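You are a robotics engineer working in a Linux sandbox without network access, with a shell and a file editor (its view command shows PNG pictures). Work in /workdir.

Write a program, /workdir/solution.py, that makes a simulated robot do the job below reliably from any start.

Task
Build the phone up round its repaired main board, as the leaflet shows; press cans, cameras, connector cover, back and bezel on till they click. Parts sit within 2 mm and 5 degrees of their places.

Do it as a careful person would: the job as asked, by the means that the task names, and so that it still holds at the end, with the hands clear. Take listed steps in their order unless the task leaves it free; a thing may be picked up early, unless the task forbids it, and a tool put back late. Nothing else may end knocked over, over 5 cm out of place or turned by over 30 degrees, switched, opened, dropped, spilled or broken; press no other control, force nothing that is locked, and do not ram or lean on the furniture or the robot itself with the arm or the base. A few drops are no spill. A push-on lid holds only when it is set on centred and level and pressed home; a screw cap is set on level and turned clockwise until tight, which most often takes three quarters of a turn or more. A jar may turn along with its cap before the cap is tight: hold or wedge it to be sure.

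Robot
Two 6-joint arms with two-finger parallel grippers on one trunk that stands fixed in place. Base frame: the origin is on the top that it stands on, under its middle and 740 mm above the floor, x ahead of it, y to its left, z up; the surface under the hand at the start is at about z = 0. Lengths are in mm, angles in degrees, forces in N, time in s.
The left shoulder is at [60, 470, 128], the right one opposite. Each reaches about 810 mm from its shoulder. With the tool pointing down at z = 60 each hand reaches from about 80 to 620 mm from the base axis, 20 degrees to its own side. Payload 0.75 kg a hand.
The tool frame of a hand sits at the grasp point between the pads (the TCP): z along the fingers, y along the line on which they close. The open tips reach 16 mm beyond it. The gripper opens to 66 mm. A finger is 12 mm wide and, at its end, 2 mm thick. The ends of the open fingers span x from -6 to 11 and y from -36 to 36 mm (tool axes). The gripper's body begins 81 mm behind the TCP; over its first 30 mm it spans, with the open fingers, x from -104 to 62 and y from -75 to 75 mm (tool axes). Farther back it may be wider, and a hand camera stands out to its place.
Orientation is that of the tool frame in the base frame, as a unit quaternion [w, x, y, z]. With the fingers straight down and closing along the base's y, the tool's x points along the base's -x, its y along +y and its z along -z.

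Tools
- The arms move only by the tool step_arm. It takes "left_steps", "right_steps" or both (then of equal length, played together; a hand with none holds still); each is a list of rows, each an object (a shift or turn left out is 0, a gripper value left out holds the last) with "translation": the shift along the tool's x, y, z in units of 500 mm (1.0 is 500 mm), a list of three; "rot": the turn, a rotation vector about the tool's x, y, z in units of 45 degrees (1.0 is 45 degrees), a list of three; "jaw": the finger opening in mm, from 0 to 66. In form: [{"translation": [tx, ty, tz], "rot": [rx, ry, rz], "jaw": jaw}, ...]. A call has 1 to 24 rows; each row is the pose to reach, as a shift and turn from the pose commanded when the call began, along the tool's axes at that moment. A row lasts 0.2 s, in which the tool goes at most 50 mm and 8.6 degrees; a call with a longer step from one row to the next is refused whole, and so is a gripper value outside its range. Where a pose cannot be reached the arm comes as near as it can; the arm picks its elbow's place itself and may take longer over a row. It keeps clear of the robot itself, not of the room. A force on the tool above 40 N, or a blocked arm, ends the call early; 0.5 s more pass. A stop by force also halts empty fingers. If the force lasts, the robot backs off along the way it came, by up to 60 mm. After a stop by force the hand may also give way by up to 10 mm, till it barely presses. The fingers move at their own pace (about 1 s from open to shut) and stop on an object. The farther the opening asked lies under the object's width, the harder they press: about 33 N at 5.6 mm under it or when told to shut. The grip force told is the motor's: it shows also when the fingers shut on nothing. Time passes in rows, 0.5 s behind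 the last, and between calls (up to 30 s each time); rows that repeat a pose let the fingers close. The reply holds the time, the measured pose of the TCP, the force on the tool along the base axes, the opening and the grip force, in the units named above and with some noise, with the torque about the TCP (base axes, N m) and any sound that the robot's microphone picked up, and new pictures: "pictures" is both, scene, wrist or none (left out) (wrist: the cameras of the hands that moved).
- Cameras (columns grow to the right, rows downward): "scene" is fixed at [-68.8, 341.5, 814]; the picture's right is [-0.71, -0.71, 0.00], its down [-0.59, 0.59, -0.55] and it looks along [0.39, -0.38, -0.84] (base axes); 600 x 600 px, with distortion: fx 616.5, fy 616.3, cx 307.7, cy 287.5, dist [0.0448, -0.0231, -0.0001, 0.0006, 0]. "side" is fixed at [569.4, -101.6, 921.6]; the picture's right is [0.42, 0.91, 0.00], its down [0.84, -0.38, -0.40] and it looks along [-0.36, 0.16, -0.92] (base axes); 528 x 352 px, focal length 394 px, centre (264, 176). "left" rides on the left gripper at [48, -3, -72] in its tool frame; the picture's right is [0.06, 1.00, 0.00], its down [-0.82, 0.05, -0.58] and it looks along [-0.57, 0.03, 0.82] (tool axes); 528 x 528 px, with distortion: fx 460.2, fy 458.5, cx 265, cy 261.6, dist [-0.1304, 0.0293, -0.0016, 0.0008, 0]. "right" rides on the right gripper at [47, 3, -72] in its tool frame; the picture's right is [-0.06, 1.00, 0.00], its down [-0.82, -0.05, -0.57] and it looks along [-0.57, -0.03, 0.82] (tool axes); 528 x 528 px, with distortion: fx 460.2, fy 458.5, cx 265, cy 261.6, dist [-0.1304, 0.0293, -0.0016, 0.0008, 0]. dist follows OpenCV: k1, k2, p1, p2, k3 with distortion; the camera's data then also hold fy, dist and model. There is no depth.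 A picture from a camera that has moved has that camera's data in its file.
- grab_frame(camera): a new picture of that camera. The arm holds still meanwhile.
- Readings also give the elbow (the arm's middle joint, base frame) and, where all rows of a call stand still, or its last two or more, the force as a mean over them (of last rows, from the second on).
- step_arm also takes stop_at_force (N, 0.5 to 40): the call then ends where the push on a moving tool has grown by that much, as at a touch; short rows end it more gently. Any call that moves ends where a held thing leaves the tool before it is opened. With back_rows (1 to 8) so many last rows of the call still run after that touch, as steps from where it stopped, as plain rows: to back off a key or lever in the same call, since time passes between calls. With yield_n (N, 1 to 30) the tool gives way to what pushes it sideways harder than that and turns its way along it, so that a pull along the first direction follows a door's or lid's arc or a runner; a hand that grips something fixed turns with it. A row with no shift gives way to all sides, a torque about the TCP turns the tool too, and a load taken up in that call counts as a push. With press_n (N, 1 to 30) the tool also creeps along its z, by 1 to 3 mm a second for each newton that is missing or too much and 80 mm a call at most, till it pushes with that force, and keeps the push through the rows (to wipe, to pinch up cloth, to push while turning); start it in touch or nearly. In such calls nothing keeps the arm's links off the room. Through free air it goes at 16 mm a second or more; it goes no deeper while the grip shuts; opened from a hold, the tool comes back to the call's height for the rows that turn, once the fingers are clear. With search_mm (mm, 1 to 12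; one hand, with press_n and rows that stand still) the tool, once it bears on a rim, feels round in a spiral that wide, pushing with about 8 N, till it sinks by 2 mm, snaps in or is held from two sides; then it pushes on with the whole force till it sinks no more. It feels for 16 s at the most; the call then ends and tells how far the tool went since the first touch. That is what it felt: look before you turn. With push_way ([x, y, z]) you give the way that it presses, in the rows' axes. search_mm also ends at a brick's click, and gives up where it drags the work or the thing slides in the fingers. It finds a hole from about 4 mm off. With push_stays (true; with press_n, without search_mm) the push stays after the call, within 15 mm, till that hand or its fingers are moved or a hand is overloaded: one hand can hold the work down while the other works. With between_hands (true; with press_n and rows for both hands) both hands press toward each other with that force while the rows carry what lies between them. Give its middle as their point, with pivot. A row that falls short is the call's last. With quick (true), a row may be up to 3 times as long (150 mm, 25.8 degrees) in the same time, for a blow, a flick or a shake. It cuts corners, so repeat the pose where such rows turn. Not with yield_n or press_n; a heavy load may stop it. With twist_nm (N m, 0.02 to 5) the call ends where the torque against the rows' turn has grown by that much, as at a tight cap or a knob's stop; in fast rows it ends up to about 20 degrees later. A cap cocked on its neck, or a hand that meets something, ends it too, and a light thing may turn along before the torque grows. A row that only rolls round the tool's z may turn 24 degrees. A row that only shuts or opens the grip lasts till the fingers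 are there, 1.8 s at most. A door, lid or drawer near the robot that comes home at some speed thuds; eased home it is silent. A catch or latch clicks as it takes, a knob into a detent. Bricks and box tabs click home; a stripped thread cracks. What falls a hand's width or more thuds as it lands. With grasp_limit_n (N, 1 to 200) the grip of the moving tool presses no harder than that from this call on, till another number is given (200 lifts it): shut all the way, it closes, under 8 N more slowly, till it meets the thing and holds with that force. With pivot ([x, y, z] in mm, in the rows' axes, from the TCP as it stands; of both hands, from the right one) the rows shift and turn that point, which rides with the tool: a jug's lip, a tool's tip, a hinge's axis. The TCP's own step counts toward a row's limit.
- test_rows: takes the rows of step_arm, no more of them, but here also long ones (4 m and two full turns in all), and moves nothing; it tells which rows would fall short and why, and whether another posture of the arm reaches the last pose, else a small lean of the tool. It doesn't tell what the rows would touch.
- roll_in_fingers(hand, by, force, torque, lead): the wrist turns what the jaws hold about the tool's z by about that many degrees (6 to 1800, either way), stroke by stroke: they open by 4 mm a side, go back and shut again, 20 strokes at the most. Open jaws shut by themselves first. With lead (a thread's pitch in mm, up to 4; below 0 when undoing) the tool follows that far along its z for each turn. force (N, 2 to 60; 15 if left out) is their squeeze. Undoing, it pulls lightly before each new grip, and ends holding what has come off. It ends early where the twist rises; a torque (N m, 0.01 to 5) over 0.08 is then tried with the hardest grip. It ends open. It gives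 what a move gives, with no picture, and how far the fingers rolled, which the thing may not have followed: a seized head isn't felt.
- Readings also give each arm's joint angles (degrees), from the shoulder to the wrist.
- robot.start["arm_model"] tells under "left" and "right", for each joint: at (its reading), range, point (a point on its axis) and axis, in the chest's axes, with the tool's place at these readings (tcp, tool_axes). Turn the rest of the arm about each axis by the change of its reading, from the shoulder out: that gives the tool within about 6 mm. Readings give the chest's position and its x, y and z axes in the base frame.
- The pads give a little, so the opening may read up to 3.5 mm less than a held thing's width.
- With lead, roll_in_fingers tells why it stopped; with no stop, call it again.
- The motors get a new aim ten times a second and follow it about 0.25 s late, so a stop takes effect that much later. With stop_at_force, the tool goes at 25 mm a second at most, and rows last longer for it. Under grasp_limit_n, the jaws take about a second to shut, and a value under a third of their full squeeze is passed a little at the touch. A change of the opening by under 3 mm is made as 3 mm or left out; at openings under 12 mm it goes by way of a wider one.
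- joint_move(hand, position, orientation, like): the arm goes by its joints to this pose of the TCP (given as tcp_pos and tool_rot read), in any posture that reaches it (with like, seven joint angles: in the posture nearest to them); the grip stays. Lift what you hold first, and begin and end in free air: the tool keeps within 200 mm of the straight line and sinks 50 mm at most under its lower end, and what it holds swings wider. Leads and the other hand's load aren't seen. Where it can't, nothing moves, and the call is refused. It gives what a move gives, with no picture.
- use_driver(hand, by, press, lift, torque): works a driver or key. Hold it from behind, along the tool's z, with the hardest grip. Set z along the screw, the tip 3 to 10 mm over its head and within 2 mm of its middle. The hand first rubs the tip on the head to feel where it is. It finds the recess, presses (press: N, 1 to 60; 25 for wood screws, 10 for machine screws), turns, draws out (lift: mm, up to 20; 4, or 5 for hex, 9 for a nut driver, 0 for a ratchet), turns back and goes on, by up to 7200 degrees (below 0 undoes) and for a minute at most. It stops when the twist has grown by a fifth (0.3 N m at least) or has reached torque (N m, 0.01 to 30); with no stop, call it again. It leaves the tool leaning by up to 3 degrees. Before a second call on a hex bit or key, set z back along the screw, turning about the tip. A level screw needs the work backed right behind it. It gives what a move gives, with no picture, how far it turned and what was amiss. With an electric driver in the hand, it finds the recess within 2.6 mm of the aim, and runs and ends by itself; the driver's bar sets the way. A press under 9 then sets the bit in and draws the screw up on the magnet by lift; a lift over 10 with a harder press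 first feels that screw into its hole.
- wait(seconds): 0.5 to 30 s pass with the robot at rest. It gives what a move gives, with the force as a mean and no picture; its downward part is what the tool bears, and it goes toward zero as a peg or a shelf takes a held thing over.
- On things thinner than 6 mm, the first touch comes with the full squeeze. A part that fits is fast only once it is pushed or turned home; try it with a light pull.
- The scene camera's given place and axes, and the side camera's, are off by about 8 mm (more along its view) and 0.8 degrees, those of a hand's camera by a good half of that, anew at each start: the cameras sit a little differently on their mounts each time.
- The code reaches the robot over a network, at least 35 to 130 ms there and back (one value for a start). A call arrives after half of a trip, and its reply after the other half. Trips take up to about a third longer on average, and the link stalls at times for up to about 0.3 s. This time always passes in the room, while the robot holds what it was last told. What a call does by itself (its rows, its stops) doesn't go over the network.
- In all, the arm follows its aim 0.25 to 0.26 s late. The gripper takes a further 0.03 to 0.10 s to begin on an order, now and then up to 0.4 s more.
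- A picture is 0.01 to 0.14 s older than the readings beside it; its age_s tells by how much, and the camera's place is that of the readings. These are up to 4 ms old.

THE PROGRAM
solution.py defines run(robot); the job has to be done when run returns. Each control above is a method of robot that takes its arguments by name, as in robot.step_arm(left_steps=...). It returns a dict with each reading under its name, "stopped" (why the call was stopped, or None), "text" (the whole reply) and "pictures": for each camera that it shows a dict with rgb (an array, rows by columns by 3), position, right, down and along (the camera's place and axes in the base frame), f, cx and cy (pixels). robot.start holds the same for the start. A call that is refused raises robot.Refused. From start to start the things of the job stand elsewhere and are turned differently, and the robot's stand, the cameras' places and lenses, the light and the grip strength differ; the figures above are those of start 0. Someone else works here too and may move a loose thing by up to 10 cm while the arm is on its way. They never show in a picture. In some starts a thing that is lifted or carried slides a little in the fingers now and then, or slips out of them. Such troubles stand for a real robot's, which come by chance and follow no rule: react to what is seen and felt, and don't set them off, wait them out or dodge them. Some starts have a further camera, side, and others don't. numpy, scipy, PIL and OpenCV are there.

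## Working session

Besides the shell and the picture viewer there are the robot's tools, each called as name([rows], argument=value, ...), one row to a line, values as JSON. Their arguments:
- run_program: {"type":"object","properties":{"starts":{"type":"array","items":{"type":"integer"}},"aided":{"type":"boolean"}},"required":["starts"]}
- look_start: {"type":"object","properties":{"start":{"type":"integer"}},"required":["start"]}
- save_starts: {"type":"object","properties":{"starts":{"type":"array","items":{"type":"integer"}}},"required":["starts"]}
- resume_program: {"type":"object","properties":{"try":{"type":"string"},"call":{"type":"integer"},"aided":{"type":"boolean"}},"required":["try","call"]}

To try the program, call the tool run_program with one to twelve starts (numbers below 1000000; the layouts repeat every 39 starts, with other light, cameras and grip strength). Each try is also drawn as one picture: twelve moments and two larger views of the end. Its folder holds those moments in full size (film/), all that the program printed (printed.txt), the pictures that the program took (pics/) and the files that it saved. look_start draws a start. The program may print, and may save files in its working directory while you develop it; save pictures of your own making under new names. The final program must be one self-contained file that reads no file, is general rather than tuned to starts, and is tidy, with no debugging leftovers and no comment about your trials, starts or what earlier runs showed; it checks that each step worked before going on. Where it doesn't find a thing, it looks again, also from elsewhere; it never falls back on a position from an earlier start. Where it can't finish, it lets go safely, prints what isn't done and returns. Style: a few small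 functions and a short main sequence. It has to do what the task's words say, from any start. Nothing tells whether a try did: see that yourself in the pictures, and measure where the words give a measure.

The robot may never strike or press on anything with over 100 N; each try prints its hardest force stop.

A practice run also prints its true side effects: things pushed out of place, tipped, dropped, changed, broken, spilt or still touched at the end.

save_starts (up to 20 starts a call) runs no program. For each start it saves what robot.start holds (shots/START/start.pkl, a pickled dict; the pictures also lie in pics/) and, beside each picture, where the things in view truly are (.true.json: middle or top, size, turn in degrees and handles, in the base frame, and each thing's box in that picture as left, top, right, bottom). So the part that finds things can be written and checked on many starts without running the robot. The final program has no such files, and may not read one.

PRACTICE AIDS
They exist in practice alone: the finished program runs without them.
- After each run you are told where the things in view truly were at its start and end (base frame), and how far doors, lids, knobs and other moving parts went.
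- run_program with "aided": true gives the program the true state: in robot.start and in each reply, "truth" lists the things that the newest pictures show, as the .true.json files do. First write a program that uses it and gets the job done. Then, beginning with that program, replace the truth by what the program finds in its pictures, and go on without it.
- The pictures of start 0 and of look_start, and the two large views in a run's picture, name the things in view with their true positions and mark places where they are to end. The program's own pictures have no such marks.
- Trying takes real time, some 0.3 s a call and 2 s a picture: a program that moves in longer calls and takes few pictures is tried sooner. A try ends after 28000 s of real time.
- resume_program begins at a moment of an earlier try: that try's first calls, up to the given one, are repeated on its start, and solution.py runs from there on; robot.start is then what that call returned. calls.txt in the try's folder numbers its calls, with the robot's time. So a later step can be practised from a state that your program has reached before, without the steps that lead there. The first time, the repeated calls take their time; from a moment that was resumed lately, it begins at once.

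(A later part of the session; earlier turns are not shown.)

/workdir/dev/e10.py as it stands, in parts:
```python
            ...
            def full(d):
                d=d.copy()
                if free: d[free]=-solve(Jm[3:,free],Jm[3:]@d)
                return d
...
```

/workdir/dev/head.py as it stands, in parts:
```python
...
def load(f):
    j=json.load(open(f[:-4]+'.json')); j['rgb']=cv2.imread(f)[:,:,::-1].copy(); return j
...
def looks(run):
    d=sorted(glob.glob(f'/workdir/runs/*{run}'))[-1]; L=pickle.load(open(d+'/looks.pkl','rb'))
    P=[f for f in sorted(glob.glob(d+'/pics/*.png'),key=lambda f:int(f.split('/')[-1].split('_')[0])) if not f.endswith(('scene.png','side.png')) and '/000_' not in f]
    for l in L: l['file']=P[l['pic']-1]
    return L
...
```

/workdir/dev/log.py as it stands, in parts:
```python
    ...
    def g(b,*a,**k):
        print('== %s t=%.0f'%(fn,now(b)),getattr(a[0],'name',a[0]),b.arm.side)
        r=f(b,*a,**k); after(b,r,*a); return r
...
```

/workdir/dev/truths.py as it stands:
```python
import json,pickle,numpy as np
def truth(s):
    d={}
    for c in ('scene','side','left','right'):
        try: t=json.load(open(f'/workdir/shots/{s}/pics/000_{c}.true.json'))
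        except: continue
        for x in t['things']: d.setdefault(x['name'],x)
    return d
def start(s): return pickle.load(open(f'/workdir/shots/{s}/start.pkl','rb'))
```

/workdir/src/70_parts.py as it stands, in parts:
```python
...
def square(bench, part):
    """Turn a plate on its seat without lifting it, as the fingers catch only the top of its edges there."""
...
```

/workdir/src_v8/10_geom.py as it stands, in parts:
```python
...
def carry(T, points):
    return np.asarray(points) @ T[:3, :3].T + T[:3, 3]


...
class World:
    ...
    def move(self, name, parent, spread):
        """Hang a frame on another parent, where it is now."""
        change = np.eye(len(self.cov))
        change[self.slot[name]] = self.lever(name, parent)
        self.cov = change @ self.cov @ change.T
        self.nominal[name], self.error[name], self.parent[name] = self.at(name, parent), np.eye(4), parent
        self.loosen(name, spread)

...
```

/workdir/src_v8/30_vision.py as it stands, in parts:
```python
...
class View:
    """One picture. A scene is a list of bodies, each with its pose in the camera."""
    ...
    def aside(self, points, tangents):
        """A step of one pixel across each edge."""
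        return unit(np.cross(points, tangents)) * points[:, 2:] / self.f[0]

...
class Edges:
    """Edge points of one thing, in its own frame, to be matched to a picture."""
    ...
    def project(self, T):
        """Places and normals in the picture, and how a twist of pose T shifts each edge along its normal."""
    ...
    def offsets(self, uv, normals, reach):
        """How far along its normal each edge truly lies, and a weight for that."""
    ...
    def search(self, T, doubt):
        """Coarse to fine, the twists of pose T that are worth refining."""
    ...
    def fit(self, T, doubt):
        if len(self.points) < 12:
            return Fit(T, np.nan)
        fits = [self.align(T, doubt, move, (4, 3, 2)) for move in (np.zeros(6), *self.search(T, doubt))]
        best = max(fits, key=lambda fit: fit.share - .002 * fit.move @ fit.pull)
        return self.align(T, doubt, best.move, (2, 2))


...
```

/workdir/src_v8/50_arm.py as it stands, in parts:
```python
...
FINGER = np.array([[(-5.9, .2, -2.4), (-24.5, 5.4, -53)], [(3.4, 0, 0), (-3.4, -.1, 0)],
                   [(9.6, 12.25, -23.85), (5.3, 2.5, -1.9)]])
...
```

```bash
cd /workdir && python3 - <<'E'
import glob,re
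import numpy as np
for f in sorted(glob.glob('runs/05[0-6]_*/full.txt')):
    L=open(f).read().split('\n'); step=''
    for i,l in enumerate(L):
        if l.startswith('== '): step=' '.join(l.split()[1:2]+l.split()[3:-1])
        if 'ok nudged' in l:
            m=re.match(r'  ok nudged (.*?) \[(.*?)\] (.*)',l); v=np.array(m[2].split(),float)
            n=re.search(r'v(\d+).*n *(\d+) share',L[i-1])
            print(f[5:18],'%-26s %-14s v%s n%-5s'%(step,m[1],n[1],n[2]),m[3],'[%5.2f %5.2f %5.2f]'%(v[0],v[1],v[5]))
E
```

```text
050_start1/fu place large can            frame          v027 n186   0.44->0.61 [-0.26  0.05  0.16]
050_start1/fu place large can            main board     v027 n751   0.44->0.71 [-0.28 -0.33 -0.27]
050_start1/fu place small can            frame          v047 n152   0.46->0.66 [-0.46  0.15 -0.12]
050_start1/fu pick small can             small can      v059 n66    0.37->0.92 [ 1.32  0.02 -0.40]
050_start1/fu spin small can             main board     v071 n843   0.59->0.78 [ 0.68  0.73  0.08]
050_start62/f place large can            main board     v029 n605   0.25->0.76 [-0.47 -0.41 -0.12]
050_start62/f place small can            main board     v040 n452   0.51->0.72 [ 1.09 -0.71 -0.14]
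050_start62/f place small can            frame          v042 n141   0.56->0.78 [ 0.34 -0.10 -0.13]
050_start62/f place small can            main board     v042 n577   0.48->0.64 [-0.51 -0.15 -0.17]
050_start62/f place small can            main board     v043 n569   0.48->0.62 [-0.53 -0.01 -0.02]
050_start62/f place large camera         frame          v066 n107   0.25->0.54 [-0.34  0.08  0.30]
050_start62/f place small camera         main board     v076 n407   0.65->0.80 [ 0.58 -0.11  0.02]
050_start62/f place small camera         main board     v101 n367   0.64->0.84 [ 0.82  0.09  0.03]
050_start66/f place small can            main board     v036 n571   0.70->0.85 [ 0.68 -0.24 -0.21]
050_start66/f pinch small can            frame          v056 n203   0.42->0.66 [ 0.04 -0.58 -0.05]
050_start66/f pinch small can            small can      v056 n47    0.56->0.95 [ 1.09  0.60 -0.10]
050_start66/f place small can            main board     v061 n613   0.22->0.76 [-0.30 -0.30 -0.02]
050_start66/f place large camera         main board     v070 n555   0.62->0.85 [ 0.69 -0.59 -0.04]
050_start66/f place small camera         main board     v082 n347   0.54->0.84 [ 1.14  0.10  0.12]
050_start66/f place small camera         main board     v085 n173   0.56->0.80 [-0.52 -0.06 -0.09]
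050_start69/f place small can            main board     v048 n390   0.45->0.79 [-0.50 -0.12 -0.37]
050_start69/f place small can            main board     v049 n253   0.15->0.59 [-0.04  0.86 -0.11]
050_start69/f pinch small can            main board     v053 n402   0.53->0.76 [ 0.96  0.05 -0.00]
050_start69/f pinch small can            main board     v057 n403   0.58->0.78 [-0.37 -0.02 -0.01]
050_start69/f pinch small can            frame          v071 n170   0.35->0.56 [ 0.32  0.29  0.06]
050_start69/f pinch small can            frame          v073 n172   0.27->0.48 [ 0.13  0.30  0.07]
050_start69/f pinch small can            frame          v075 n183   0.26->0.55 [-0.04  0.41 -0.19]
050_start69/f pinch small can            frame          v087 n199   0.44->0.62 [-1.01 -0.02 -0.16]
050_start69/f place small can            main board     v088 n352   0.06->0.77 [-0.56 -0.96 -0.13]
050_start69/f place large camera         main board     v103 n180   0.45->0.67 [-0.36 -0.24  0.03]
050_start69/f place small camera         main board     v112 n374   0.54->0.81 [ 0.78 -0.02  0.12]
050_start69/f place small camera         main board     v115 n188   0.47->0.81 [-0.54  0.06  0.06]
050_start69/f place connector cover      main board     v123 n409   0.48->0.83 [ 0.87 -0.03  0.20]
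050_start71/f place large can            main board     v053 n845   0.40->0.71 [-0.18  0.37  0.00]
050_start71/f pinch small can            small can      v061 n46    0.68->0.84 [ 0.42  0.09 -0.07]
050_start71/f place small can            frame          v066 n343   0.37->0.68 [ 0.06  0.64  0.07]
050_start71/f place large camera         main board     v094 n559   0.42->0.80 [ 0.24 -1.16  0.18]
050_start71/f press large camera         frame          v099 n352   0.43->0.70 [ 0.00 -0.70  0.02]
050_start72/f place large can            main board     v027 n673   0.18->0.72 [-0.39 -0.36 -0.06]
050_start72/f place small can            main board     v039 n488   0.47->0.80 [ 0.81  0.07 -0.24]
050_start72/f pinch small can            frame          v047 n147   0.27->0.70 [ 0.28  0.77  0.03]
050_start72/f pinch small can            main board     v047 n443   0.37->0.73 [ 0.26  0.37 -0.33]
050_start72/f pinch small can            frame          v061 n164   0.23->0.50 [ 0.17  0.36 -0.09]
050_start72/f pinch small can            frame          v063 n161   0.34->0.54 [ 0.04  0.28  0.03]
050_start72/f pinch small can            main board     v087 n498   0.37->0.70 [ 0.16  0.48 -0.10]
050_start72/f pinch small can            frame          v107 n143   0.20->0.51 [ 0.02  0.50  0.04]
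050_start72/f pinch small can            main board     v107 n422   0.54->0.72 [-0.00  0.24 -0.07]
050_start72/f pinch small can            main board     v108 n425   0.24->0.82 [-0.06 -1.27 -0.03]
050_start72/f pinch small can            main board     v109 n420   0.14->0.71 [-0.30  1.29 -0.06]
050_start72/f pinch small can            main board     v111 n435   0.53->0.73 [ 0.37  0.17  0.11]
050_start72/f spin small can             main board     v121 n824   0.30->0.84 [-0.00 -1.26  0.13]
050_start72/f place large camera         main board     v134 n188   0.36->0.61 [-0.28  0.43 -0.80]
050_start72/f place large camera         main board     v135 n180   0.40->0.63 [ 0.02  0.35  0.99]
051_start32/f place large can            main board     v028 n748   0.55->0.73 [-0.19  0.11 -0.27]
051_start32/f place small camera         main board     v069 n193   0.66->0.79 [-0.28  0.20  0.07]
051_start34/f place small can            main board     v043 n188   0.25->0.69 [-0.26  0.63  0.12]
051_start34/f press small can            small can      v048 n66    0.73->0.88 [-0.25  0.07 -0.07]
051_start34/f spin connector cover       main board     v090 n448   0.49->0.78 [-1.00  0.26 -0.08]
051_start35/f pinch large can            frame          v042 n187   0.37->0.63 [-0.12  0.67  0.12]
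051_start35/f pinch large can            main board     v042 n765   0.26->0.73 [ 0.43  0.32  0.09]
051_start35/f pinch large can            large can      v042 n157   0.20->0.88 [-0.04 -1.15 -0.49]
051_start35/f pinch large can            main board     v043 n925   0.19->0.85 [ 0.32 -0.72  0.04]
051_start35/f place small camera         main board     v088 n227   0.47->0.78 [-0.50 -0.04 -0.15]
051_start36/f place main board           frame          v016 n342   0.42->0.62 [ 0.63  0.80  0.14]
051_start36/f place large can            main board     v027 n563   0.44->0.72 [-0.72  0.20 -0.20]
051_start36/f place large can            frame          v028 n181   0.34->0.53 [-0.34  1.10 -0.15]
051_start36/f place large can            main board     v028 n568   0.22->0.73 [ 0.38 -1.42  0.03]
051_start36/f spin large can             main board     v032 n925   0.68->0.88 [ 0.75 -0.53 -0.05]
051_start36/f press large can            frame          v033 n330   0.41->0.72 [-0.12 -1.24 -0.06]
051_start36/f press large can            main board     v033 n928   0.38->0.88 [ 0.06  1.22  0.12]
051_start36/f place small can            main board     v039 n665   0.57->0.79 [ 0.71  0.03 -0.04]
051_start36/f place large camera         frame          v057 n85    0.46->0.68 [-0.28  0.32  0.20]
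051_start36/f place small camera         frame          v067 n275   0.34->0.62 [-0.46  0.32 -0.04]
051_start37/f place large camera         main board     v054 n611   0.51->0.79 [ 0.73 -0.70 -0.18]
051_start37/f place large camera         main board     v056 n202   0.17->0.72 [-0.83 -0.10  0.71]
051_start37/f place large camera         main board     v057 n125   0.54->0.72 [-0.34 -0.15  0.00]
051_start37/f place small camera         main board     v066 n398   0.48->0.76 [ 0.85 -0.15 -0.08]
051_start38/f place large can            main board     v028 n650   0.56->0.71 [-0.25 -0.23 -0.46]
051_start38/f spin large can             main board     v032 n1081  0.58->0.81 [ 0.73 -0.14  0.00]
051_start38/f place small can            main board     v042 n366   0.39->0.62 [-0.83  0.01 -0.12]
051_start38/f place small can            main board     v043 n235   0.17->0.69 [-0.26  1.01  0.19]
051_start38/f place large camera         frame          v056 n94    0.40->0.55 [ 0.54  0.12  0.19]
051_start38/f place small camera         frame          v069 n126   0.46->0.60 [ 0.29 -0.08 -0.10]
051_start38/f place small camera         main board     v069 n211   0.41->0.81 [-0.57  0.11 -0.52]
052_start101/ place small can            frame          v040 n139   0.25->0.52 [-0.22 -0.51 -0.11]
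052_start101/ place small can            main board     v040 n334   0.49->0.69 [-0.51 -0.02 -0.05]
052_start101/ place large camera         main board     v050 n542   0.59->0.80 [ 1.24  0.00 -0.08]
052_start101/ place large camera         main board     v053 n115   0.45->0.65 [-0.44  0.15 -0.27]
052_start101/ place small camera         main board     v065 n138   0.60->0.82 [-0.87  0.11 -0.05]
052_start101/ place connector cover      frame          v077 n240   0.41->0.58 [-0.02 -0.50  0.07]
052_start101/ place bezel                back           v183 n34    0.58->0.95 [-0.21 -0.20  0.04]
052_start108/ place small camera         main board     v065 n196   0.59->0.83 [-0.35  0.07 -0.05]
052_start108/ place bezel                frame          v194 n20    0.62->0.82 [ 0.88  0.07 -0.12]
052_start108/ place bezel                back           v194 n30    0.28->0.95 [-0.89 -0.04  0.12]
052_start108/ press bezel                frame          v197 n55    0.70->0.83 [-0.84  0.14 -0.03]
052_start108/ press bezel                back           v197 n63    0.30->0.94 [ 0.75 -0.14 -0.01]
052_start110/ place large can            main board     v030 n720   0.54->0.72 [-0.07 -0.22 -0.01]
052_start110/ place small can            main board     v042 n475   0.52->0.76 [-1.12  0.06 -0.20]
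052_start110/ place large camera         main board     v051 n498   0.52->0.78 [ 1.17 -0.15 -0.11]
052_start110/ place small camera         main board     v063 n416   0.49->0.79 [-0.91 -0.05  0.11]
052_start110/ place small camera         main board     v066 n174   0.65->0.79 [-0.35  0.13  0.12]
052_start110/ place back                 frame          v175 n100   0.71->0.84 [ 0.46  0.66  0.01]
052_start73/f place large can            main board     v028 n642   0.10->0.69 [-0.95 -0.44 -0.19]
052_start73/f place small can            main board     v038 n328   0.57->0.80 [ 0.70 -0.01 -0.17]
052_start73/f place large camera         main board     v050 n638   0.53->0.80 [ 0.90 -0.28  0.10]
052_start73/f place large camera         main board     v052 n190   0.40->0.61 [-0.52  0.07  0.27]
052_start73/f push_in SIM carrier        frame          v158 n714   0.48->0.63 [ 0.08  0.54 -0.09]
052_start73/f place bezel                frame          v182 n29    0.58->0.74 [ 0.11  0.06 -0.17]
052_start73/f place bezel                back           v183 n44    0.74->0.94 [-0.08 -0.07  0.26]
052_start74/f place large can            main board     v028 n674   0.36->0.75 [-0.21 -0.40 -0.13]
052_start74/f place small can            main board     v038 n448   0.65->0.81 [ 0.74 -0.05 -0.03]
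052_start74/f place small can            main board     v042 n371   0.41->0.80 [-0.25  1.08  0.07]
052_start74/f place large camera         main board     v053 n131   0.38->0.77 [-0.39 -0.18  0.47]
052_start74/f place small camera         main board     v065 n154   0.70->0.84 [-0.31  0.04 -0.32]
052_start74/f place connector cover      main board     v076 n109   0.70->0.87 [ 0.22 -0.02 -0.30]
052_start74/f place coil plate           battery        v137 n35    0.36->0.78 [-0.53 -0.09 -0.19]
052_start74/f push_in SIM carrier        frame          v157 n767   0.47->0.61 [ 0.17  0.66  0.07]
052_start74/f place bezel                frame          v180 n33    0.28->0.60 [ 0.50 -0.07 -0.09]
052_start74/f place bezel                frame          v182 n27    0.33->0.76 [-0.52  0.14  0.06]
052_start74/f place bezel                frame          v183 n28    0.55->0.74 [ 0.13  0.08 -0.19]
052_start75/f place main board           frame          v017 n153   0.35->0.53 [ 0.01  1.55  0.05]
052_start75/f press large can            frame          v032 n328   0.51->0.67 [-0.06 -1.54 -0.09]
052_start75/f press large can            main board     v032 n973   0.38->0.84 [-0.08  1.43  0.10]
052_start75/f place large camera         main board     v050 n546   0.63->0.80 [ 1.00 -0.39 -0.09]
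052_start75/f place large camera         main board     v053 n94    0.47->0.62 [ 0.35  0.06 -0.30]
052_start75/f place coil plate           battery        v140 n33    0.41->0.78 [-0.33 -0.01 -0.01]
052_start75/f drag coil plate            battery        v144 n58    0.62->0.76 [ 0.07 -0.36  0.29]
052_start75/f place bezel                frame          v185 n30    0.48->0.63 [ 0.48 -0.12 -0.01]
052_start76/f place large can            main board     v030 n657   0.53->0.74 [ 0.06  0.19 -0.11]
052_start76/f place small can            main board     v039 n347   0.51->0.73 [ 0.81 -0.07 -0.06]
052_start76/f place large camera         main board     v056 n217   0.32->0.64 [-0.51  0.32 -0.35]
052_start76/f place small camera         main board     v066 n369   0.58->0.79 [ 0.62 -0.01  0.24]
052_start76/f place back                 frame          v176 n88    0.67->0.82 [ 0.16  0.76  0.04]
052_start77/f place small can            main board     v038 n492   0.60->0.85 [ 0.75 -0.74  0.13]
052_start77/f place small can            main board     v041 n544   0.46->0.75 [-0.99 -0.17  0.05]
052_start77/f place small can            main board     v042 n309   0.44->0.86 [ 0.05  0.95 -0.04]
052_start77/f place large camera         main board     v050 n631   0.43->0.80 [ 0.99 -0.73  0.00]
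052_start77/f slide_in SIM carrier       frame          v153 n239   0.50->0.63 [-0.56  0.33 -0.13]
052_start77/f place bezel                back           v182 n39    0.64->0.82 [ 0.09 -0.50  0.12]
052_start78/f place small camera         main board     v065 n173   0.68->0.82 [-0.31 -0.04 -0.04]
052_start78/f place connector cover      main board     v077 n100   0.56->0.83 [-0.25  0.42 -0.26]
052_start78/f place battery              frame          v130 n287   0.36->0.72 [ 0.31  0.45  0.11]
052_start78/f place battery              frame          v131 n284   0.40->0.70 [-0.36 -0.13 -0.25]
052_start78/f slide_in SIM carrier       frame          v156 n225   0.35->0.67 [-0.50  0.66 -0.03]
052_start78/f place bezel                frame          v184 n29    0.49->0.79 [ 0.29 -0.03 -0.20]
052_start88/f place large camera         main board     v051 n522   0.54->0.73 [ 0.75 -0.15 -0.20]
052_start88/f place large camera         main board     v053 n168   0.49->0.68 [-0.18 -0.33  0.04]
052_start88/f place small camera         main board     v066 n146   0.65->0.85 [-0.37 -0.06 -0.15]
052_start88/f place earpiece             frame          v099 n81    0.42->0.57 [-0.17 -1.39 -0.07]
052_start88/f place earpiece             frame          v101 n206   0.31->0.68 [ 0.16  1.40  0.09]
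052_start88/f push_in SIM carrier        frame          v161 n678   0.44->0.59 [ 0.00 -0.38  0.03]
052_start88/f place back                 frame          v173 n95    0.69->0.86 [-0.08  1.18  0.06]
< truncated lines 153-198 >
...]
054_start83/f place small can            main board     v043 n346   0.49->0.74 [-0.62  0.36  0.05]
054_start83/f place large camera         frame          v053 n123   0.40->0.61 [-0.19 -0.05  0.29]
054_start83/f place large camera         main board     v053 n132   0.46->0.69 [ 0.28 -0.40 -0.46]
054_start83/f place small camera         main board     v066 n166   0.65->0.83 [-0.43  0.14 -0.19]
054_start83/f place connector cover      main board     v075 n397   0.46->0.83 [ 1.05 -0.19  0.31]
054_start83/f place coin motor           frame          v089 n403   0.53->0.67 [ 0.01 -0.37 -0.04]
054_start83/f place coin motor           frame          v090 n403   0.40->0.67 [-0.06  0.57  0.05]
054_start83/f place earpiece             frame          v099 n85    0.33->0.50 [-0.02 -1.49  0.01]
054_start83/f place earpiece             frame          v101 n170   0.24->0.57 [-0.02  1.48  0.11]
054_start83/f confirm SIM carrier        SIM carrier    v181 n25    0.24->0.66 [ 0.02 -0.42  0.04]
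054_start84/f place large can            frame          v026 n156   0.52->0.65 [-0.37  0.98 -0.24]
054_start84/f place large can            main board     v026 n856   0.27->0.80 [-0.00 -1.04  0.17]
054_start84/f place large can            frame          v029 n148   0.29->0.46 [-0.52 -0.24  0.15]
054_start84/f press large can            frame          v031 n344   0.54->0.72 [ 0.09 -1.25 -0.01]
054_start84/f press large can            main board     v031 n959   0.37->0.85 [-0.29  1.13  0.09]
054_start84/f place small can            main board     v043 n363   0.40->0.61 [ 0.41 -0.00 -0.03]
054_start84/f place connector cover      main board     v079 n115   0.59->0.75 [-0.22 -0.39  0.08]
054_start84/f place earpiece             frame          v101 n52    0.38->0.57 [-0.06  0.55 -0.15]
054_start84/f place charging board       frame          v112 n420   0.36->0.66 [ 0.01 -0.63 -0.01]
054_start84/f place coil plate           battery        v138 n16    0.58->0.82 [ 0.42  0.02 -0.01]
054_start84/f drag coil plate            battery        v144 n30    0.50->0.69 [ 0.20 -2.18  0.25]
054_start84/f drag coil plate            frame          v145 n481   0.24->0.54 [ 0.77 -0.12  0.03]
054_start85/f place main board           frame          v018 n162   0.42->0.59 [ 0.34  0.28 -0.09]
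054_start85/f place large can            main board     v028 n593   0.52->0.75 [-0.48 -0.21 -0.33]
054_start85/f place small can            main board     v039 n621   0.59->0.77 [ 0.64 -0.08 -0.14]
054_start85/f place large camera         main board     v053 n122   0.39->0.63 [-0.46  0.19  0.29]
054_start85/f place small camera         main board     v065 n106   0.68->0.84 [-0.71  0.02 -0.04]
054_start85/f place coil plate           battery        v138 n39    0.58->0.83 [-0.30  0.07 -0.03]
054_start85/f place coil plate           battery        v139 n13    0.48->0.83 [ 0.24  0.22 -0.33]
054_start85/f push_in SIM carrier        frame          v158 n729   0.43->0.60 [ 0.04  0.42  0.16]
054_start86/f place small can            main board     v038 n608   0.57->0.82 [ 0.76 -0.58 -0.16]
054_start86/f place small can            main board     v041 n637   0.51->0.75 [-0.79 -0.13 -0.10]
054_start86/f place small camera         main board     v062 n343   0.59->0.84 [ 0.81 -0.28  0.15]
054_start86/f pinch connector cover      connector cover v072 n52    0.48->0.66 [ 0.01  0.49 -0.08]
054_start86/f place coin motor           frame          v087 n448   0.54->0.69 [ 0.01 -0.40 -0.01]
054_start86/f place earpiece             frame          v098 n109   0.34->0.64 [-0.04 -1.48 -0.03]
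054_start86/f place earpiece             frame          v100 n190   0.25->0.61 [-0.03  1.69  0.04]
054_start86/f place battery              frame          v126 n374   0.38->0.73 [ 1.15  0.12 -0.20]
054_start86/f slide_in SIM carrier       frame          v146 n228   0.42->0.66 [-0.76  0.18 -0.29]
054_start86/f slide_in SIM carrier       frame          v153 n252   0.45->0.62 [-0.76 -0.02 -0.23]
054_start86/f place bezel                back           v195 n46    0.79->0.95 [-0.05 -0.44 -0.01]
054_start87/f place small camera         main board     v065 n189   0.15->0.79 [-0.42 -0.42  0.08]
054_start87/f place battery              frame          v129 n308   0.38->0.69 [-0.36  0.07 -0.18]
054_start87/f place coil plate           frame          v136 n366   0.47->0.70 [ 0.63 -0.01  0.03]
054_start87/f slide_in SIM carrier       frame          v146 n277   0.41->0.62 [-0.85  0.47 -0.24]
054_start87/f place bezel                back           v182 n44    0.63->0.95 [-0.22 -0.20  0.08]
054_start89/f place large can            main board     v029 n659   0.46->0.71 [ 0.36  0.25  0.18]
054_start89/f place small can            main board     v038 n407   0.62->0.84 [ 0.76 -0.64 -0.30]
054_start89/f place large camera         main board     v050 n597   0.10->0.76 [ 0.75 -0.76  0.01]
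054_start89/f place large camera         frame          v052 n115   0.37->0.57 [ 0.40  0.27  0.02]
054_start89/f place large camera         main board     v052 n197   0.45->0.63 [-0.45 -0.07  0.23]
054_start89/f press large camera         frame          v055 n313   0.58->0.76 [-0.01 -0.99  0.04]
054_start89/f press large camera         main board     v055 n574   0.41->0.89 [ 0.10  0.99 -0.01]
054_start89/f place small camera         main board     v064 n201   0.66->0.81 [-0.37 -0.00 -0.07]
054_start89/f place small camera         main board     v065 n174   0.15->0.82 [ 0.70  0.49  0.07]
054_start89/f place coin motor           frame          v087 n469   0.52->0.72 [-0.04 -0.46  0.05]
054_start89/f place coin motor           frame          v088 n400   0.41->0.73 [-0.05  0.50 -0.02]
054_start89/f place coin motor           frame          v089 n410   0.40->0.68 [ 0.05 -0.52 -0.06]
054_start89/f place battery              frame          v126 n381   0.41->0.70 [ 0.76  0.12 -0.19]
054_start89/f place coil plate           battery        v136 n19    0.66->0.88 [-0.29 -0.05  0.02]
054_start89/f place bezel                back           v182 n43    0.78->0.91 [ 0.24 -0.05  0.30]
054_start91/f place large can            main board     v030 n676   0.32->0.73 [ 0.23  0.47 -0.35]
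054_start91/f pinch small can            small can      v037 n35    0.52->0.92 [ 1.28  0.26  0.08]
054_start91/f place small can            main board     v041 n366   0.51->0.72 [ 0.47 -0.06  0.03]
054_start91/f place small can            main board     v042 n336   0.50->0.74 [-1.10 -0.03  0.02]
054_start91/f place large camera         main board     v051 n605   0.46->0.77 [ 1.02 -0.08 -0.04]
054_start91/f place small camera         main board     v063 n418   0.50->0.83 [ 0.83 -0.25  0.14]
054_start91/f place small camera         main board     v065 n221   0.60->0.74 [-0.32 -0.05  0.01]
054_start91/f place bezel                frame          v182 n39    0.49->0.64 [ 0.25 -0.16 -0.09]
054_start91/f place bezel                back           v184 n49    0.46->0.96 [-0.23 -0.07  0.14]
054_start92/f place connector cover      main board     v076 n52    0.22->0.61 [-0.84 -0.05  0.11]
054_start92/f place connector cover      frame          v077 n249   0.48->0.62 [-0.34 -0.27 -0.02]
054_start92/f place connector cover      main board     v077 n41    0.52->0.71 [ 0.35  0.13 -0.20]
054_start92/f slide_in SIM carrier       frame          v163 n263   0.52->0.66 [-0.56  0.13 -0.35]
055_start78/f place battery              frame          v018 n306   0.51->0.67 [ 0.09  0.44 -0.08]
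055_start83/f slide_in SIM carrier       frame          v037 n341   0.44->0.68 [-0.89  0.17 -0.43]
056_start100/ place small can            main board     v040 n474   0.56->0.73 [ 0.29  0.02 -0.08]
056_start100/ place large camera         main board     v052 n222   0.20->0.69 [-0.55 -0.05  0.59]
056_start100/ place small camera         frame          v064 n135   0.35->0.53 [-0.57 -0.01  0.22]
056_start100/ place coin motor           frame          v087 n413   0.44->0.69 [-0.04 -0.45 -0.04]
056_start100/ place coin motor           frame          v088 n355   0.37->0.73 [-0.06  0.50  0.06]
056_start100/ place loudspeaker          frame          v118 n264   0.45->0.61 [-0.37  0.01 -0.05]
056_start102/ place main board           frame          v018 n135   0.40->0.58 [ 0.25  1.56  0.26]
056_start102/ place large can            frame          v030 n147   0.25->0.51 [-0.27  0.56  0.08]
056_start102/ place large can            main board     v030 n713   0.21->0.52 [ 0.43  0.36 -0.51]
056_start102/ press large can            main board     v032 n996   0.39->0.69 [-1.07 -0.53 -0.23]
056_start102/ place small can            frame          v039 n219   0.51->0.65 [ 0.50 -1.54 -0.00]
056_start102/ place small can            main board     v039 n394   0.04->0.65 [ 0.83  0.93  0.17]
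056_start102/ place small can            main board     v041 n384   0.37->0.62 [-0.77  0.06 -0.14]
056_start102/ place small can            main board     v042 n373   0.14->0.54 [-0.78 -1.09  0.52]
056_start102/ place small can            frame          v043 n215   0.53->0.69 [-0.54 -0.15  0.15]
056_start102/ place large camera         main board     v051 n615   0.41->0.61 [ 1.04 -0.49  0.16]
056_start102/ place small camera         main board     v065 n243   0.39->0.77 [-0.22 -0.41 -0.01]
056_start102/ place small camera         main board     v066 n220   0.67->0.81 [-0.27  0.06 -0.06]
056_start102/ place bezel                frame          v184 n35    0.36->0.73 [ 0.23  0.54 -0.09]
056_start104/ place small can            main board     v040 n415   0.65->0.80 [ 0.69 -0.57  0.00]
056_start104/ place large camera         main board     v052 n597   0.48->0.77 [ 0.81 -0.52  0.15]
056_start104/ place connector cover      main board     v079 n75    0.49->0.66 [ 0.26  0.12 -0.07]
056_start104/ place connector cover      main board     v080 n357   0.45->0.74 [-1.12  0.44  0.72]
056_start104/ place coin motor           frame          v091 n361   0.40->0.66 [ 0.03 -0.40 -0.04]
056_start104/ place bezel                frame          v186 n33    0.59->0.75 [ 0.52  0.02 -0.20]
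056_start104/ place bezel                back           v186 n43    0.21->0.95 [-0.41 -0.12  0.15]
056_start105/ place large can            main board     v029 n672   0.28->0.74 [-0.24 -0.46 -0.09]
056_start105/ place large camera         main board     v050 n540   0.49->0.78 [ 1.07 -0.55 -0.16]
056_start105/ place coin motor           frame          v087 n442   0.53->0.72 [-0.03 -0.40  0.01]
056_start105/ place coin motor           frame          v088 n424   0.51->0.75 [-0.10  0.39  0.06]
056_start105/ place back                 frame          v173 n91    0.66->0.81 [ 0.20  0.83 -0.09]
056_start105/ place bezel                back           v183 n33    0.77->0.95 [-0.03 -0.33  0.08]
056_start106/ place small can            main board     v040 n351   0.57->0.77 [ 0.32  0.00 -0.07]
056_start106/ place bezel                frame          v181 n32    0.36->0.69 [ 0.60 -0.09 -0.06]
056_start93/f place main board           frame          v019 n175   0.39->0.64 [ 0.33 -0.00 -0.01]
056_start93/f place large camera         frame          v053 n134   0.30->0.64 [-0.32  0.10  0.18]
056_start93/f place connector cover      main board     v078 n90    0.39->0.76 [-0.73 -0.04  0.03]
056_start93/f place coin motor           frame          v089 n391   0.47->0.69 [-0.04 -0.46  0.00]
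056_start93/f place coin motor           frame          v090 n402   0.40->0.67 [-0.02  0.49  0.02]
056_start93/f slide_in SIM carrier       frame          v148 n250   0.51->0.66 [-0.77  0.13 -0.13]
056_start93/f place bezel                back           v183 n48    0.77->0.91 [-0.10 -0.28  0.03]
056_start94/f place large can            main board     v029 n560   0.64->0.78 [ 0.37  0.11 -0.09]
056_start94/f pinch small can            small can      v036 n28    0.11->0.97 [ 1.00  0.16 -0.00]
056_start94/f place large camera         main board     v052 n108   0.36->0.67 [-0.94  0.18  0.12]
056_start94/f press back                 frame          v174 n15    0.52->0.99 [-0.65  0.00  0.14]
056_start94/f place bezel                frame          v181 n30    0.32->0.59 [ 0.68 -0.06 -0.09]
056_start94/f place bezel                frame          v183 n30    0.55->0.85 [ 0.07  0.48 -0.17]
056_start95/f place large can            frame          v029 n162   0.34->0.52 [-0.12  0.37  0.16]
056_start95/f place small can            main board     v041 n341   0.46->0.69 [ 0.48 -0.06  0.04]
056_start95/f place large camera         main board     v053 n160   0.42->0.57 [-0.18 -0.25  0.19]
056_start95/f place small camera         main board     v063 n391   0.52->0.76 [ 0.69  0.04  0.05]
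056_start95/f place small camera         main board     v065 n204   0.23->0.77 [ 0.42  0.43 -0.04]
056_start95/f place connector cover      main board     v077 n87    0.55->0.74 [-0.16 -0.30  0.22]
056_start95/f place earpiece             frame          v101 n201   0.56->0.70 [-0.47  0.12  0.24]
056_start95/f pick coil plate            frame          v147 n30    0.66->0.88 [ 0.38 -0.03 -0.17]
056_start95/f pick coil plate            frame          v160 n28    0.45->0.85 [ 0.51 -0.04 -0.26]
056_start95/f place back                 frame          v200 n92    0.61->0.75 [ 0.06  0.79  0.05]
056_start96/f place large can            main board     v029 n631   0.26->0.72 [-0.38 -0.39  0.04]
056_start96/f pinch small can            small can      v036 n35    0.09->0.92 [ 1.35  0.08  0.07]
056_start96/f place small can            main board     v038 n601   0.50->0.81 [ 0.92 -0.25 -0.04]
056_start96/f place small camera         main board     v064 n188   0.52->0.82 [-0.64  0.14  0.14]
056_start96/f place coin motor           frame          v087 n452   0.56->0.71 [-0.02 -0.38 -0.02]
056_start96/f place coin motor           frame          v088 n408   0.43->0.76 [ 0.03  0.46  0.05]
056_start96/f place coin motor           frame          v089 n415   0.44->0.73 [-0.05 -0.53 -0.04]
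056_start96/f place coil plate           frame          v136 n373   0.47->0.61 [ 0.51 -0.02  0.01]
056_start96/f place bezel                frame          v181 n30    0.59->0.83 [-0.43  0.08 -0.02]
056_start97/f place large can            main board     v030 n576   0.16->0.75 [-0.38 -0.56 -0.16]
056_start97/f place small can            main board     v041 n470   0.59->0.73 [ 0.33 -0.05 -0.06]
056_start97/f place large camera         main board     v053 n148   0.40->0.65 [ 0.30  0.27  0.02]
056_start97/f place small camera         main board     v065 n209   0.17->0.84 [-0.73 -0.35  0.25]
056_start97/f place coin motor           frame          v089 n360   0.49->0.74 [-0.31  0.31 -0.07]
056_start97/f place coin motor           frame          v090 n370   0.30->0.69 [ 0.27 -0.50  0.02]
056_start97/f place loudspeaker          frame          v120 n268   0.38->0.62 [-0.70 -0.08  0.01]
056_start97/f place bezel                frame          v184 n41    0.57->0.76 [ 0.57 -0.12  0.09]
056_start98/f place main board           frame          v017 n137   0.37->0.51 [ 0.17  1.45 -0.02]
```

```bash
cd /workdir/dev && cat > fg1.py <<'E'
from head import *
def ffit(view,T,opening,doubt):
    moved=FINGER+(0,opening/2,0); one,other=carry(T,np.array([moved,moved*(1,-1,1)]))
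    start,end=np.r_[one,other[:,::-1]].transpose(1,0,2)
    points=np.linspace(start,end,14).reshape(-1,3); aside=view.aside(points,np.tile(end-start,(14,1)))
    e=Edges(view,T,points,aside,np.full(points.shape,40.)); return e,e.fit(T,doubt)
if __name__=='__main__':
  for d in sorted(glob.glob('/workdir/runs/056_*')):
    L=pickle.load(open(d+'/looks.pkl','rb')); G=pickle.load(open(d+'/log.pkl','rb'))
    for side in 'right','left':
        l=[k for k in L if k['side']==side]
        if not l: continue
        T=l[min(len(l)-1,12)]['tips']
        P=sorted(glob.glob(d+f'/pics/*_{side}.png')); o=[g['o'] for g in G if g['side']==side and 25<g['o']<35][-1 if len(G)<40 else 0]
        oo=[g['o'] for g in G[:60] if g['side']==side and 25<g['o']<35]
        s=''
        for f,op in (P[0],66),(P[2],oo[1]):
            v=View(load(f)); e,fit=ffit(v,T,op,np.diag(np.square([1,1,1.5,.3,.3,.3])))
            uv,n,_=e.project(fit.pose); dd,w=e.offsets(uv,n,2.5); dd=dd.reshape(14,6); 
            s+=' | o%.1f %.2f %s %s'%(op,fit.share,fit.move[:3].round(1),np.median(dd,0).round(1))
        print(d[-9:],side[0],s)
E
python3 fg1.py
```

```text
_start100 r  | o66.0 0.98 [ 0. -0. -0.] [ 0.1 -0.1  0.1  0.  -0.  -0. ] | o30.0 0.87 [-0.1  0.   0.1] [ 0.1 -0.   0.1 -0.1 -0.  -0.1]
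_start100 l  | o66.0 0.98 [ 0.  0. -0.] [ 0.  0. -0.  0.  0. -0.] | o30.0 0.91 [-0.1 -0.   0.2] [-0.  -0.  -0.2  0.2 -0.1  0.2]
_start102 r  | o66.0 0.97 [-0.1  0.   0.1] [ 0.1 -0.   0.  -0.  -0.  -0. ] | o30.1 0.84 [-0.3 -0.   0.4] [ 0.1 -0.1  0.2 -0.   0.  -0.3]
_start102 l  | o66.0 0.96 [-0.   0.   0.1] [ 0.1 -0.  -0.1  0.  -0.   0.1] | o30.1 0.94 [-0.2 -0.   0.3] [ 0.1 -0.1 -0.1  0.4 -0.1  0.2]
_start103 r  | o66.0 0.78 [ 0.   0.1 -0.2] [-0.1  1.  -2.2  0.  -0.   0. ] | o30.0 0.73 [-0.3  0.3 -0. ] [-0.1 -0.8 -0.2  0.   0.   0. ]
_start104 r  | o66.0 0.97 [ 0. -0. -0.] [ 0.1 -0.1  0.1  0.1 -0.1  0. ] | o30.0 0.79 [-0.1 -0.   0.2] [ 0.1 -0.2  0.2  0.  -0.  -0.1]
_start104 l  | o66.0 0.98 [-0.  0.  0.] [-0.  -0.1 -0.   0.1 -0.1  0. ] | o30.0 0.92 [-0.1 -0.   0.1] [-0.   0.  -0.3  0.2 -0.1  0.1]
_start105 r  | o66.0 0.96 [ 0.1 -0.  -0.1] [ 0.1 -0.1  0.1  0.2 -0.  -0.2] | o30.0 0.79 [ 0. -0. -0.] [ 0.2 -0.2  0.1  0.  -0.  -0.4]
_start105 l  | o66.0 0.98 [ 0.1  0.  -0.1] [ 0.  -0.  -0.   0.2 -0.1  0.1] | o30.0 0.96 [-0.1 -0.   0.1] [-0.1 -0.  -0.2  0.2 -0.1  0.1]
_start106 r  | o66.0 0.98 [-0.  -0.   0.1] [ 0.1 -0.   0.1  0.  -0.1  0. ] | o30.0 0.77 [-0.2 -0.   0.2] [ 0.  -2.8  0.4 -0.2  0.1 -0.1]
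_start106 l  | o66.0 0.91 [-0.   0.   0.2] [-0.  -0.  -0.  -0.   0.1 -1.3] | o30.0 0.96 [-0.1 -0.   0.2] [ 0.  -0.  -0.1  0.3 -0.1  0.2]
6_start93 r  | o66.0 0.94 [-0. -0. -0.] [ 0.1 -0.1  0.1 -0.   0.  -0.3] | o29.9 0.71 [ 0. -0. -0.] [ 0.1 -2.3  0.1 -0.   0.  -0.4]
6_start93 l  | o66.0 0.98 [ 0.  0. -0.] [ 0.1 -0.1 -0.   0.2 -0.1  0.1] | o29.9 0.93 [ 0. -0. -0.] [-0.1 -0.1 -0.1  0.3 -0.   0.1]
6_start94 r  | o66.0 0.93 [ 0. -0. -0.] [ 0.1 -0.   0.   0.1 -0.  -0. ] | o30.0 0.79 [-0.  -0.   0.1] [ 0.1 -2.8  0.1 -0.1  0.  -0.1]
6_start94 l  | o66.0 0.92 [ 0.1  0.  -0. ] [ 0.1 -0.1 -0.1  0.2 -0.1  0.4] | o30.0 0.91 [-0.   0.   0.2] [ 0.  -0.1 -0.2  0.3 -0.1  0.4]
6_start95 r  | o66.0 0.94 [-0. -0. -0.] [ 0.1 -0.   0.  -0.   0.  -1.7] | o29.9 0.71 [-0.  -0.   0.2] [ 0.1 -1.9  0.1 -0.1 -0.  -0.3]
6_start95 l  | o66.0 0.96 [0.1 0.  0. ] [ 0.  -0.  -0.1  0.1 -0.   0.3] | o29.9 0.91 [ 0.1  0.  -0.1] [-0.1 -0.  -0.2  0.2 -0.1  0.3]
6_start96 r  | o66.0 0.95 [ 0. -0. -0.] [ 0.2 -0.1  0.1  0.1 -0.1  0. ] | o30.0 0.85 [-0.1  0.   0.2] [ 0.3 -0.1  0.1  0.  -0.  -0.3]
6_start96 l  | o66.0 0.88 [0. 0. 0.] [-0.  -0.  -0.   0.5 -0.1  0.2] | o30.0 0.90 [-0.1  0.   0.1] [-0.1  0.  -0.1  0.3 -0.   0.3]
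6_start97 r  | o66.0 0.98 [ 0. -0.  0.] [ 0.2 -0.1  0.1 -0.  -0.1 -0.1] | o29.9 0.68 [ 0.  -0.  -0.1] [ 0.1 -2.8  0.3  0.1  0.  -0.3]
6_start97 l  | o66.0 0.94 [0.  0.  0.1] [ 0.  -0.1 -0.   0.1 -0.1  0.1] | o29.9 0.91 [ 0.1  0.  -0.2] [-0.  -0.  -0.2  0.2 -0.2  0.2]
6_start98 r  | o66.0 0.97 [-0.  -0.   0.1] [ 0.1 -0.   0.1  0.   0.  -0. ] | o30.0 0.88 [-0.1  0.   0.3] [ 0.1 -0.1  0.2  0.  -0.  -0.1]
6_start98 l  | o66.0 0.98 [-0.1  0.   0.1] [-0.  0. -0.  0. -0.  0.] | o30.0 0.96 [-0.1  0.   0.2] [-0.  -0.  -0.1  0.2 -0.1  0.1]
```

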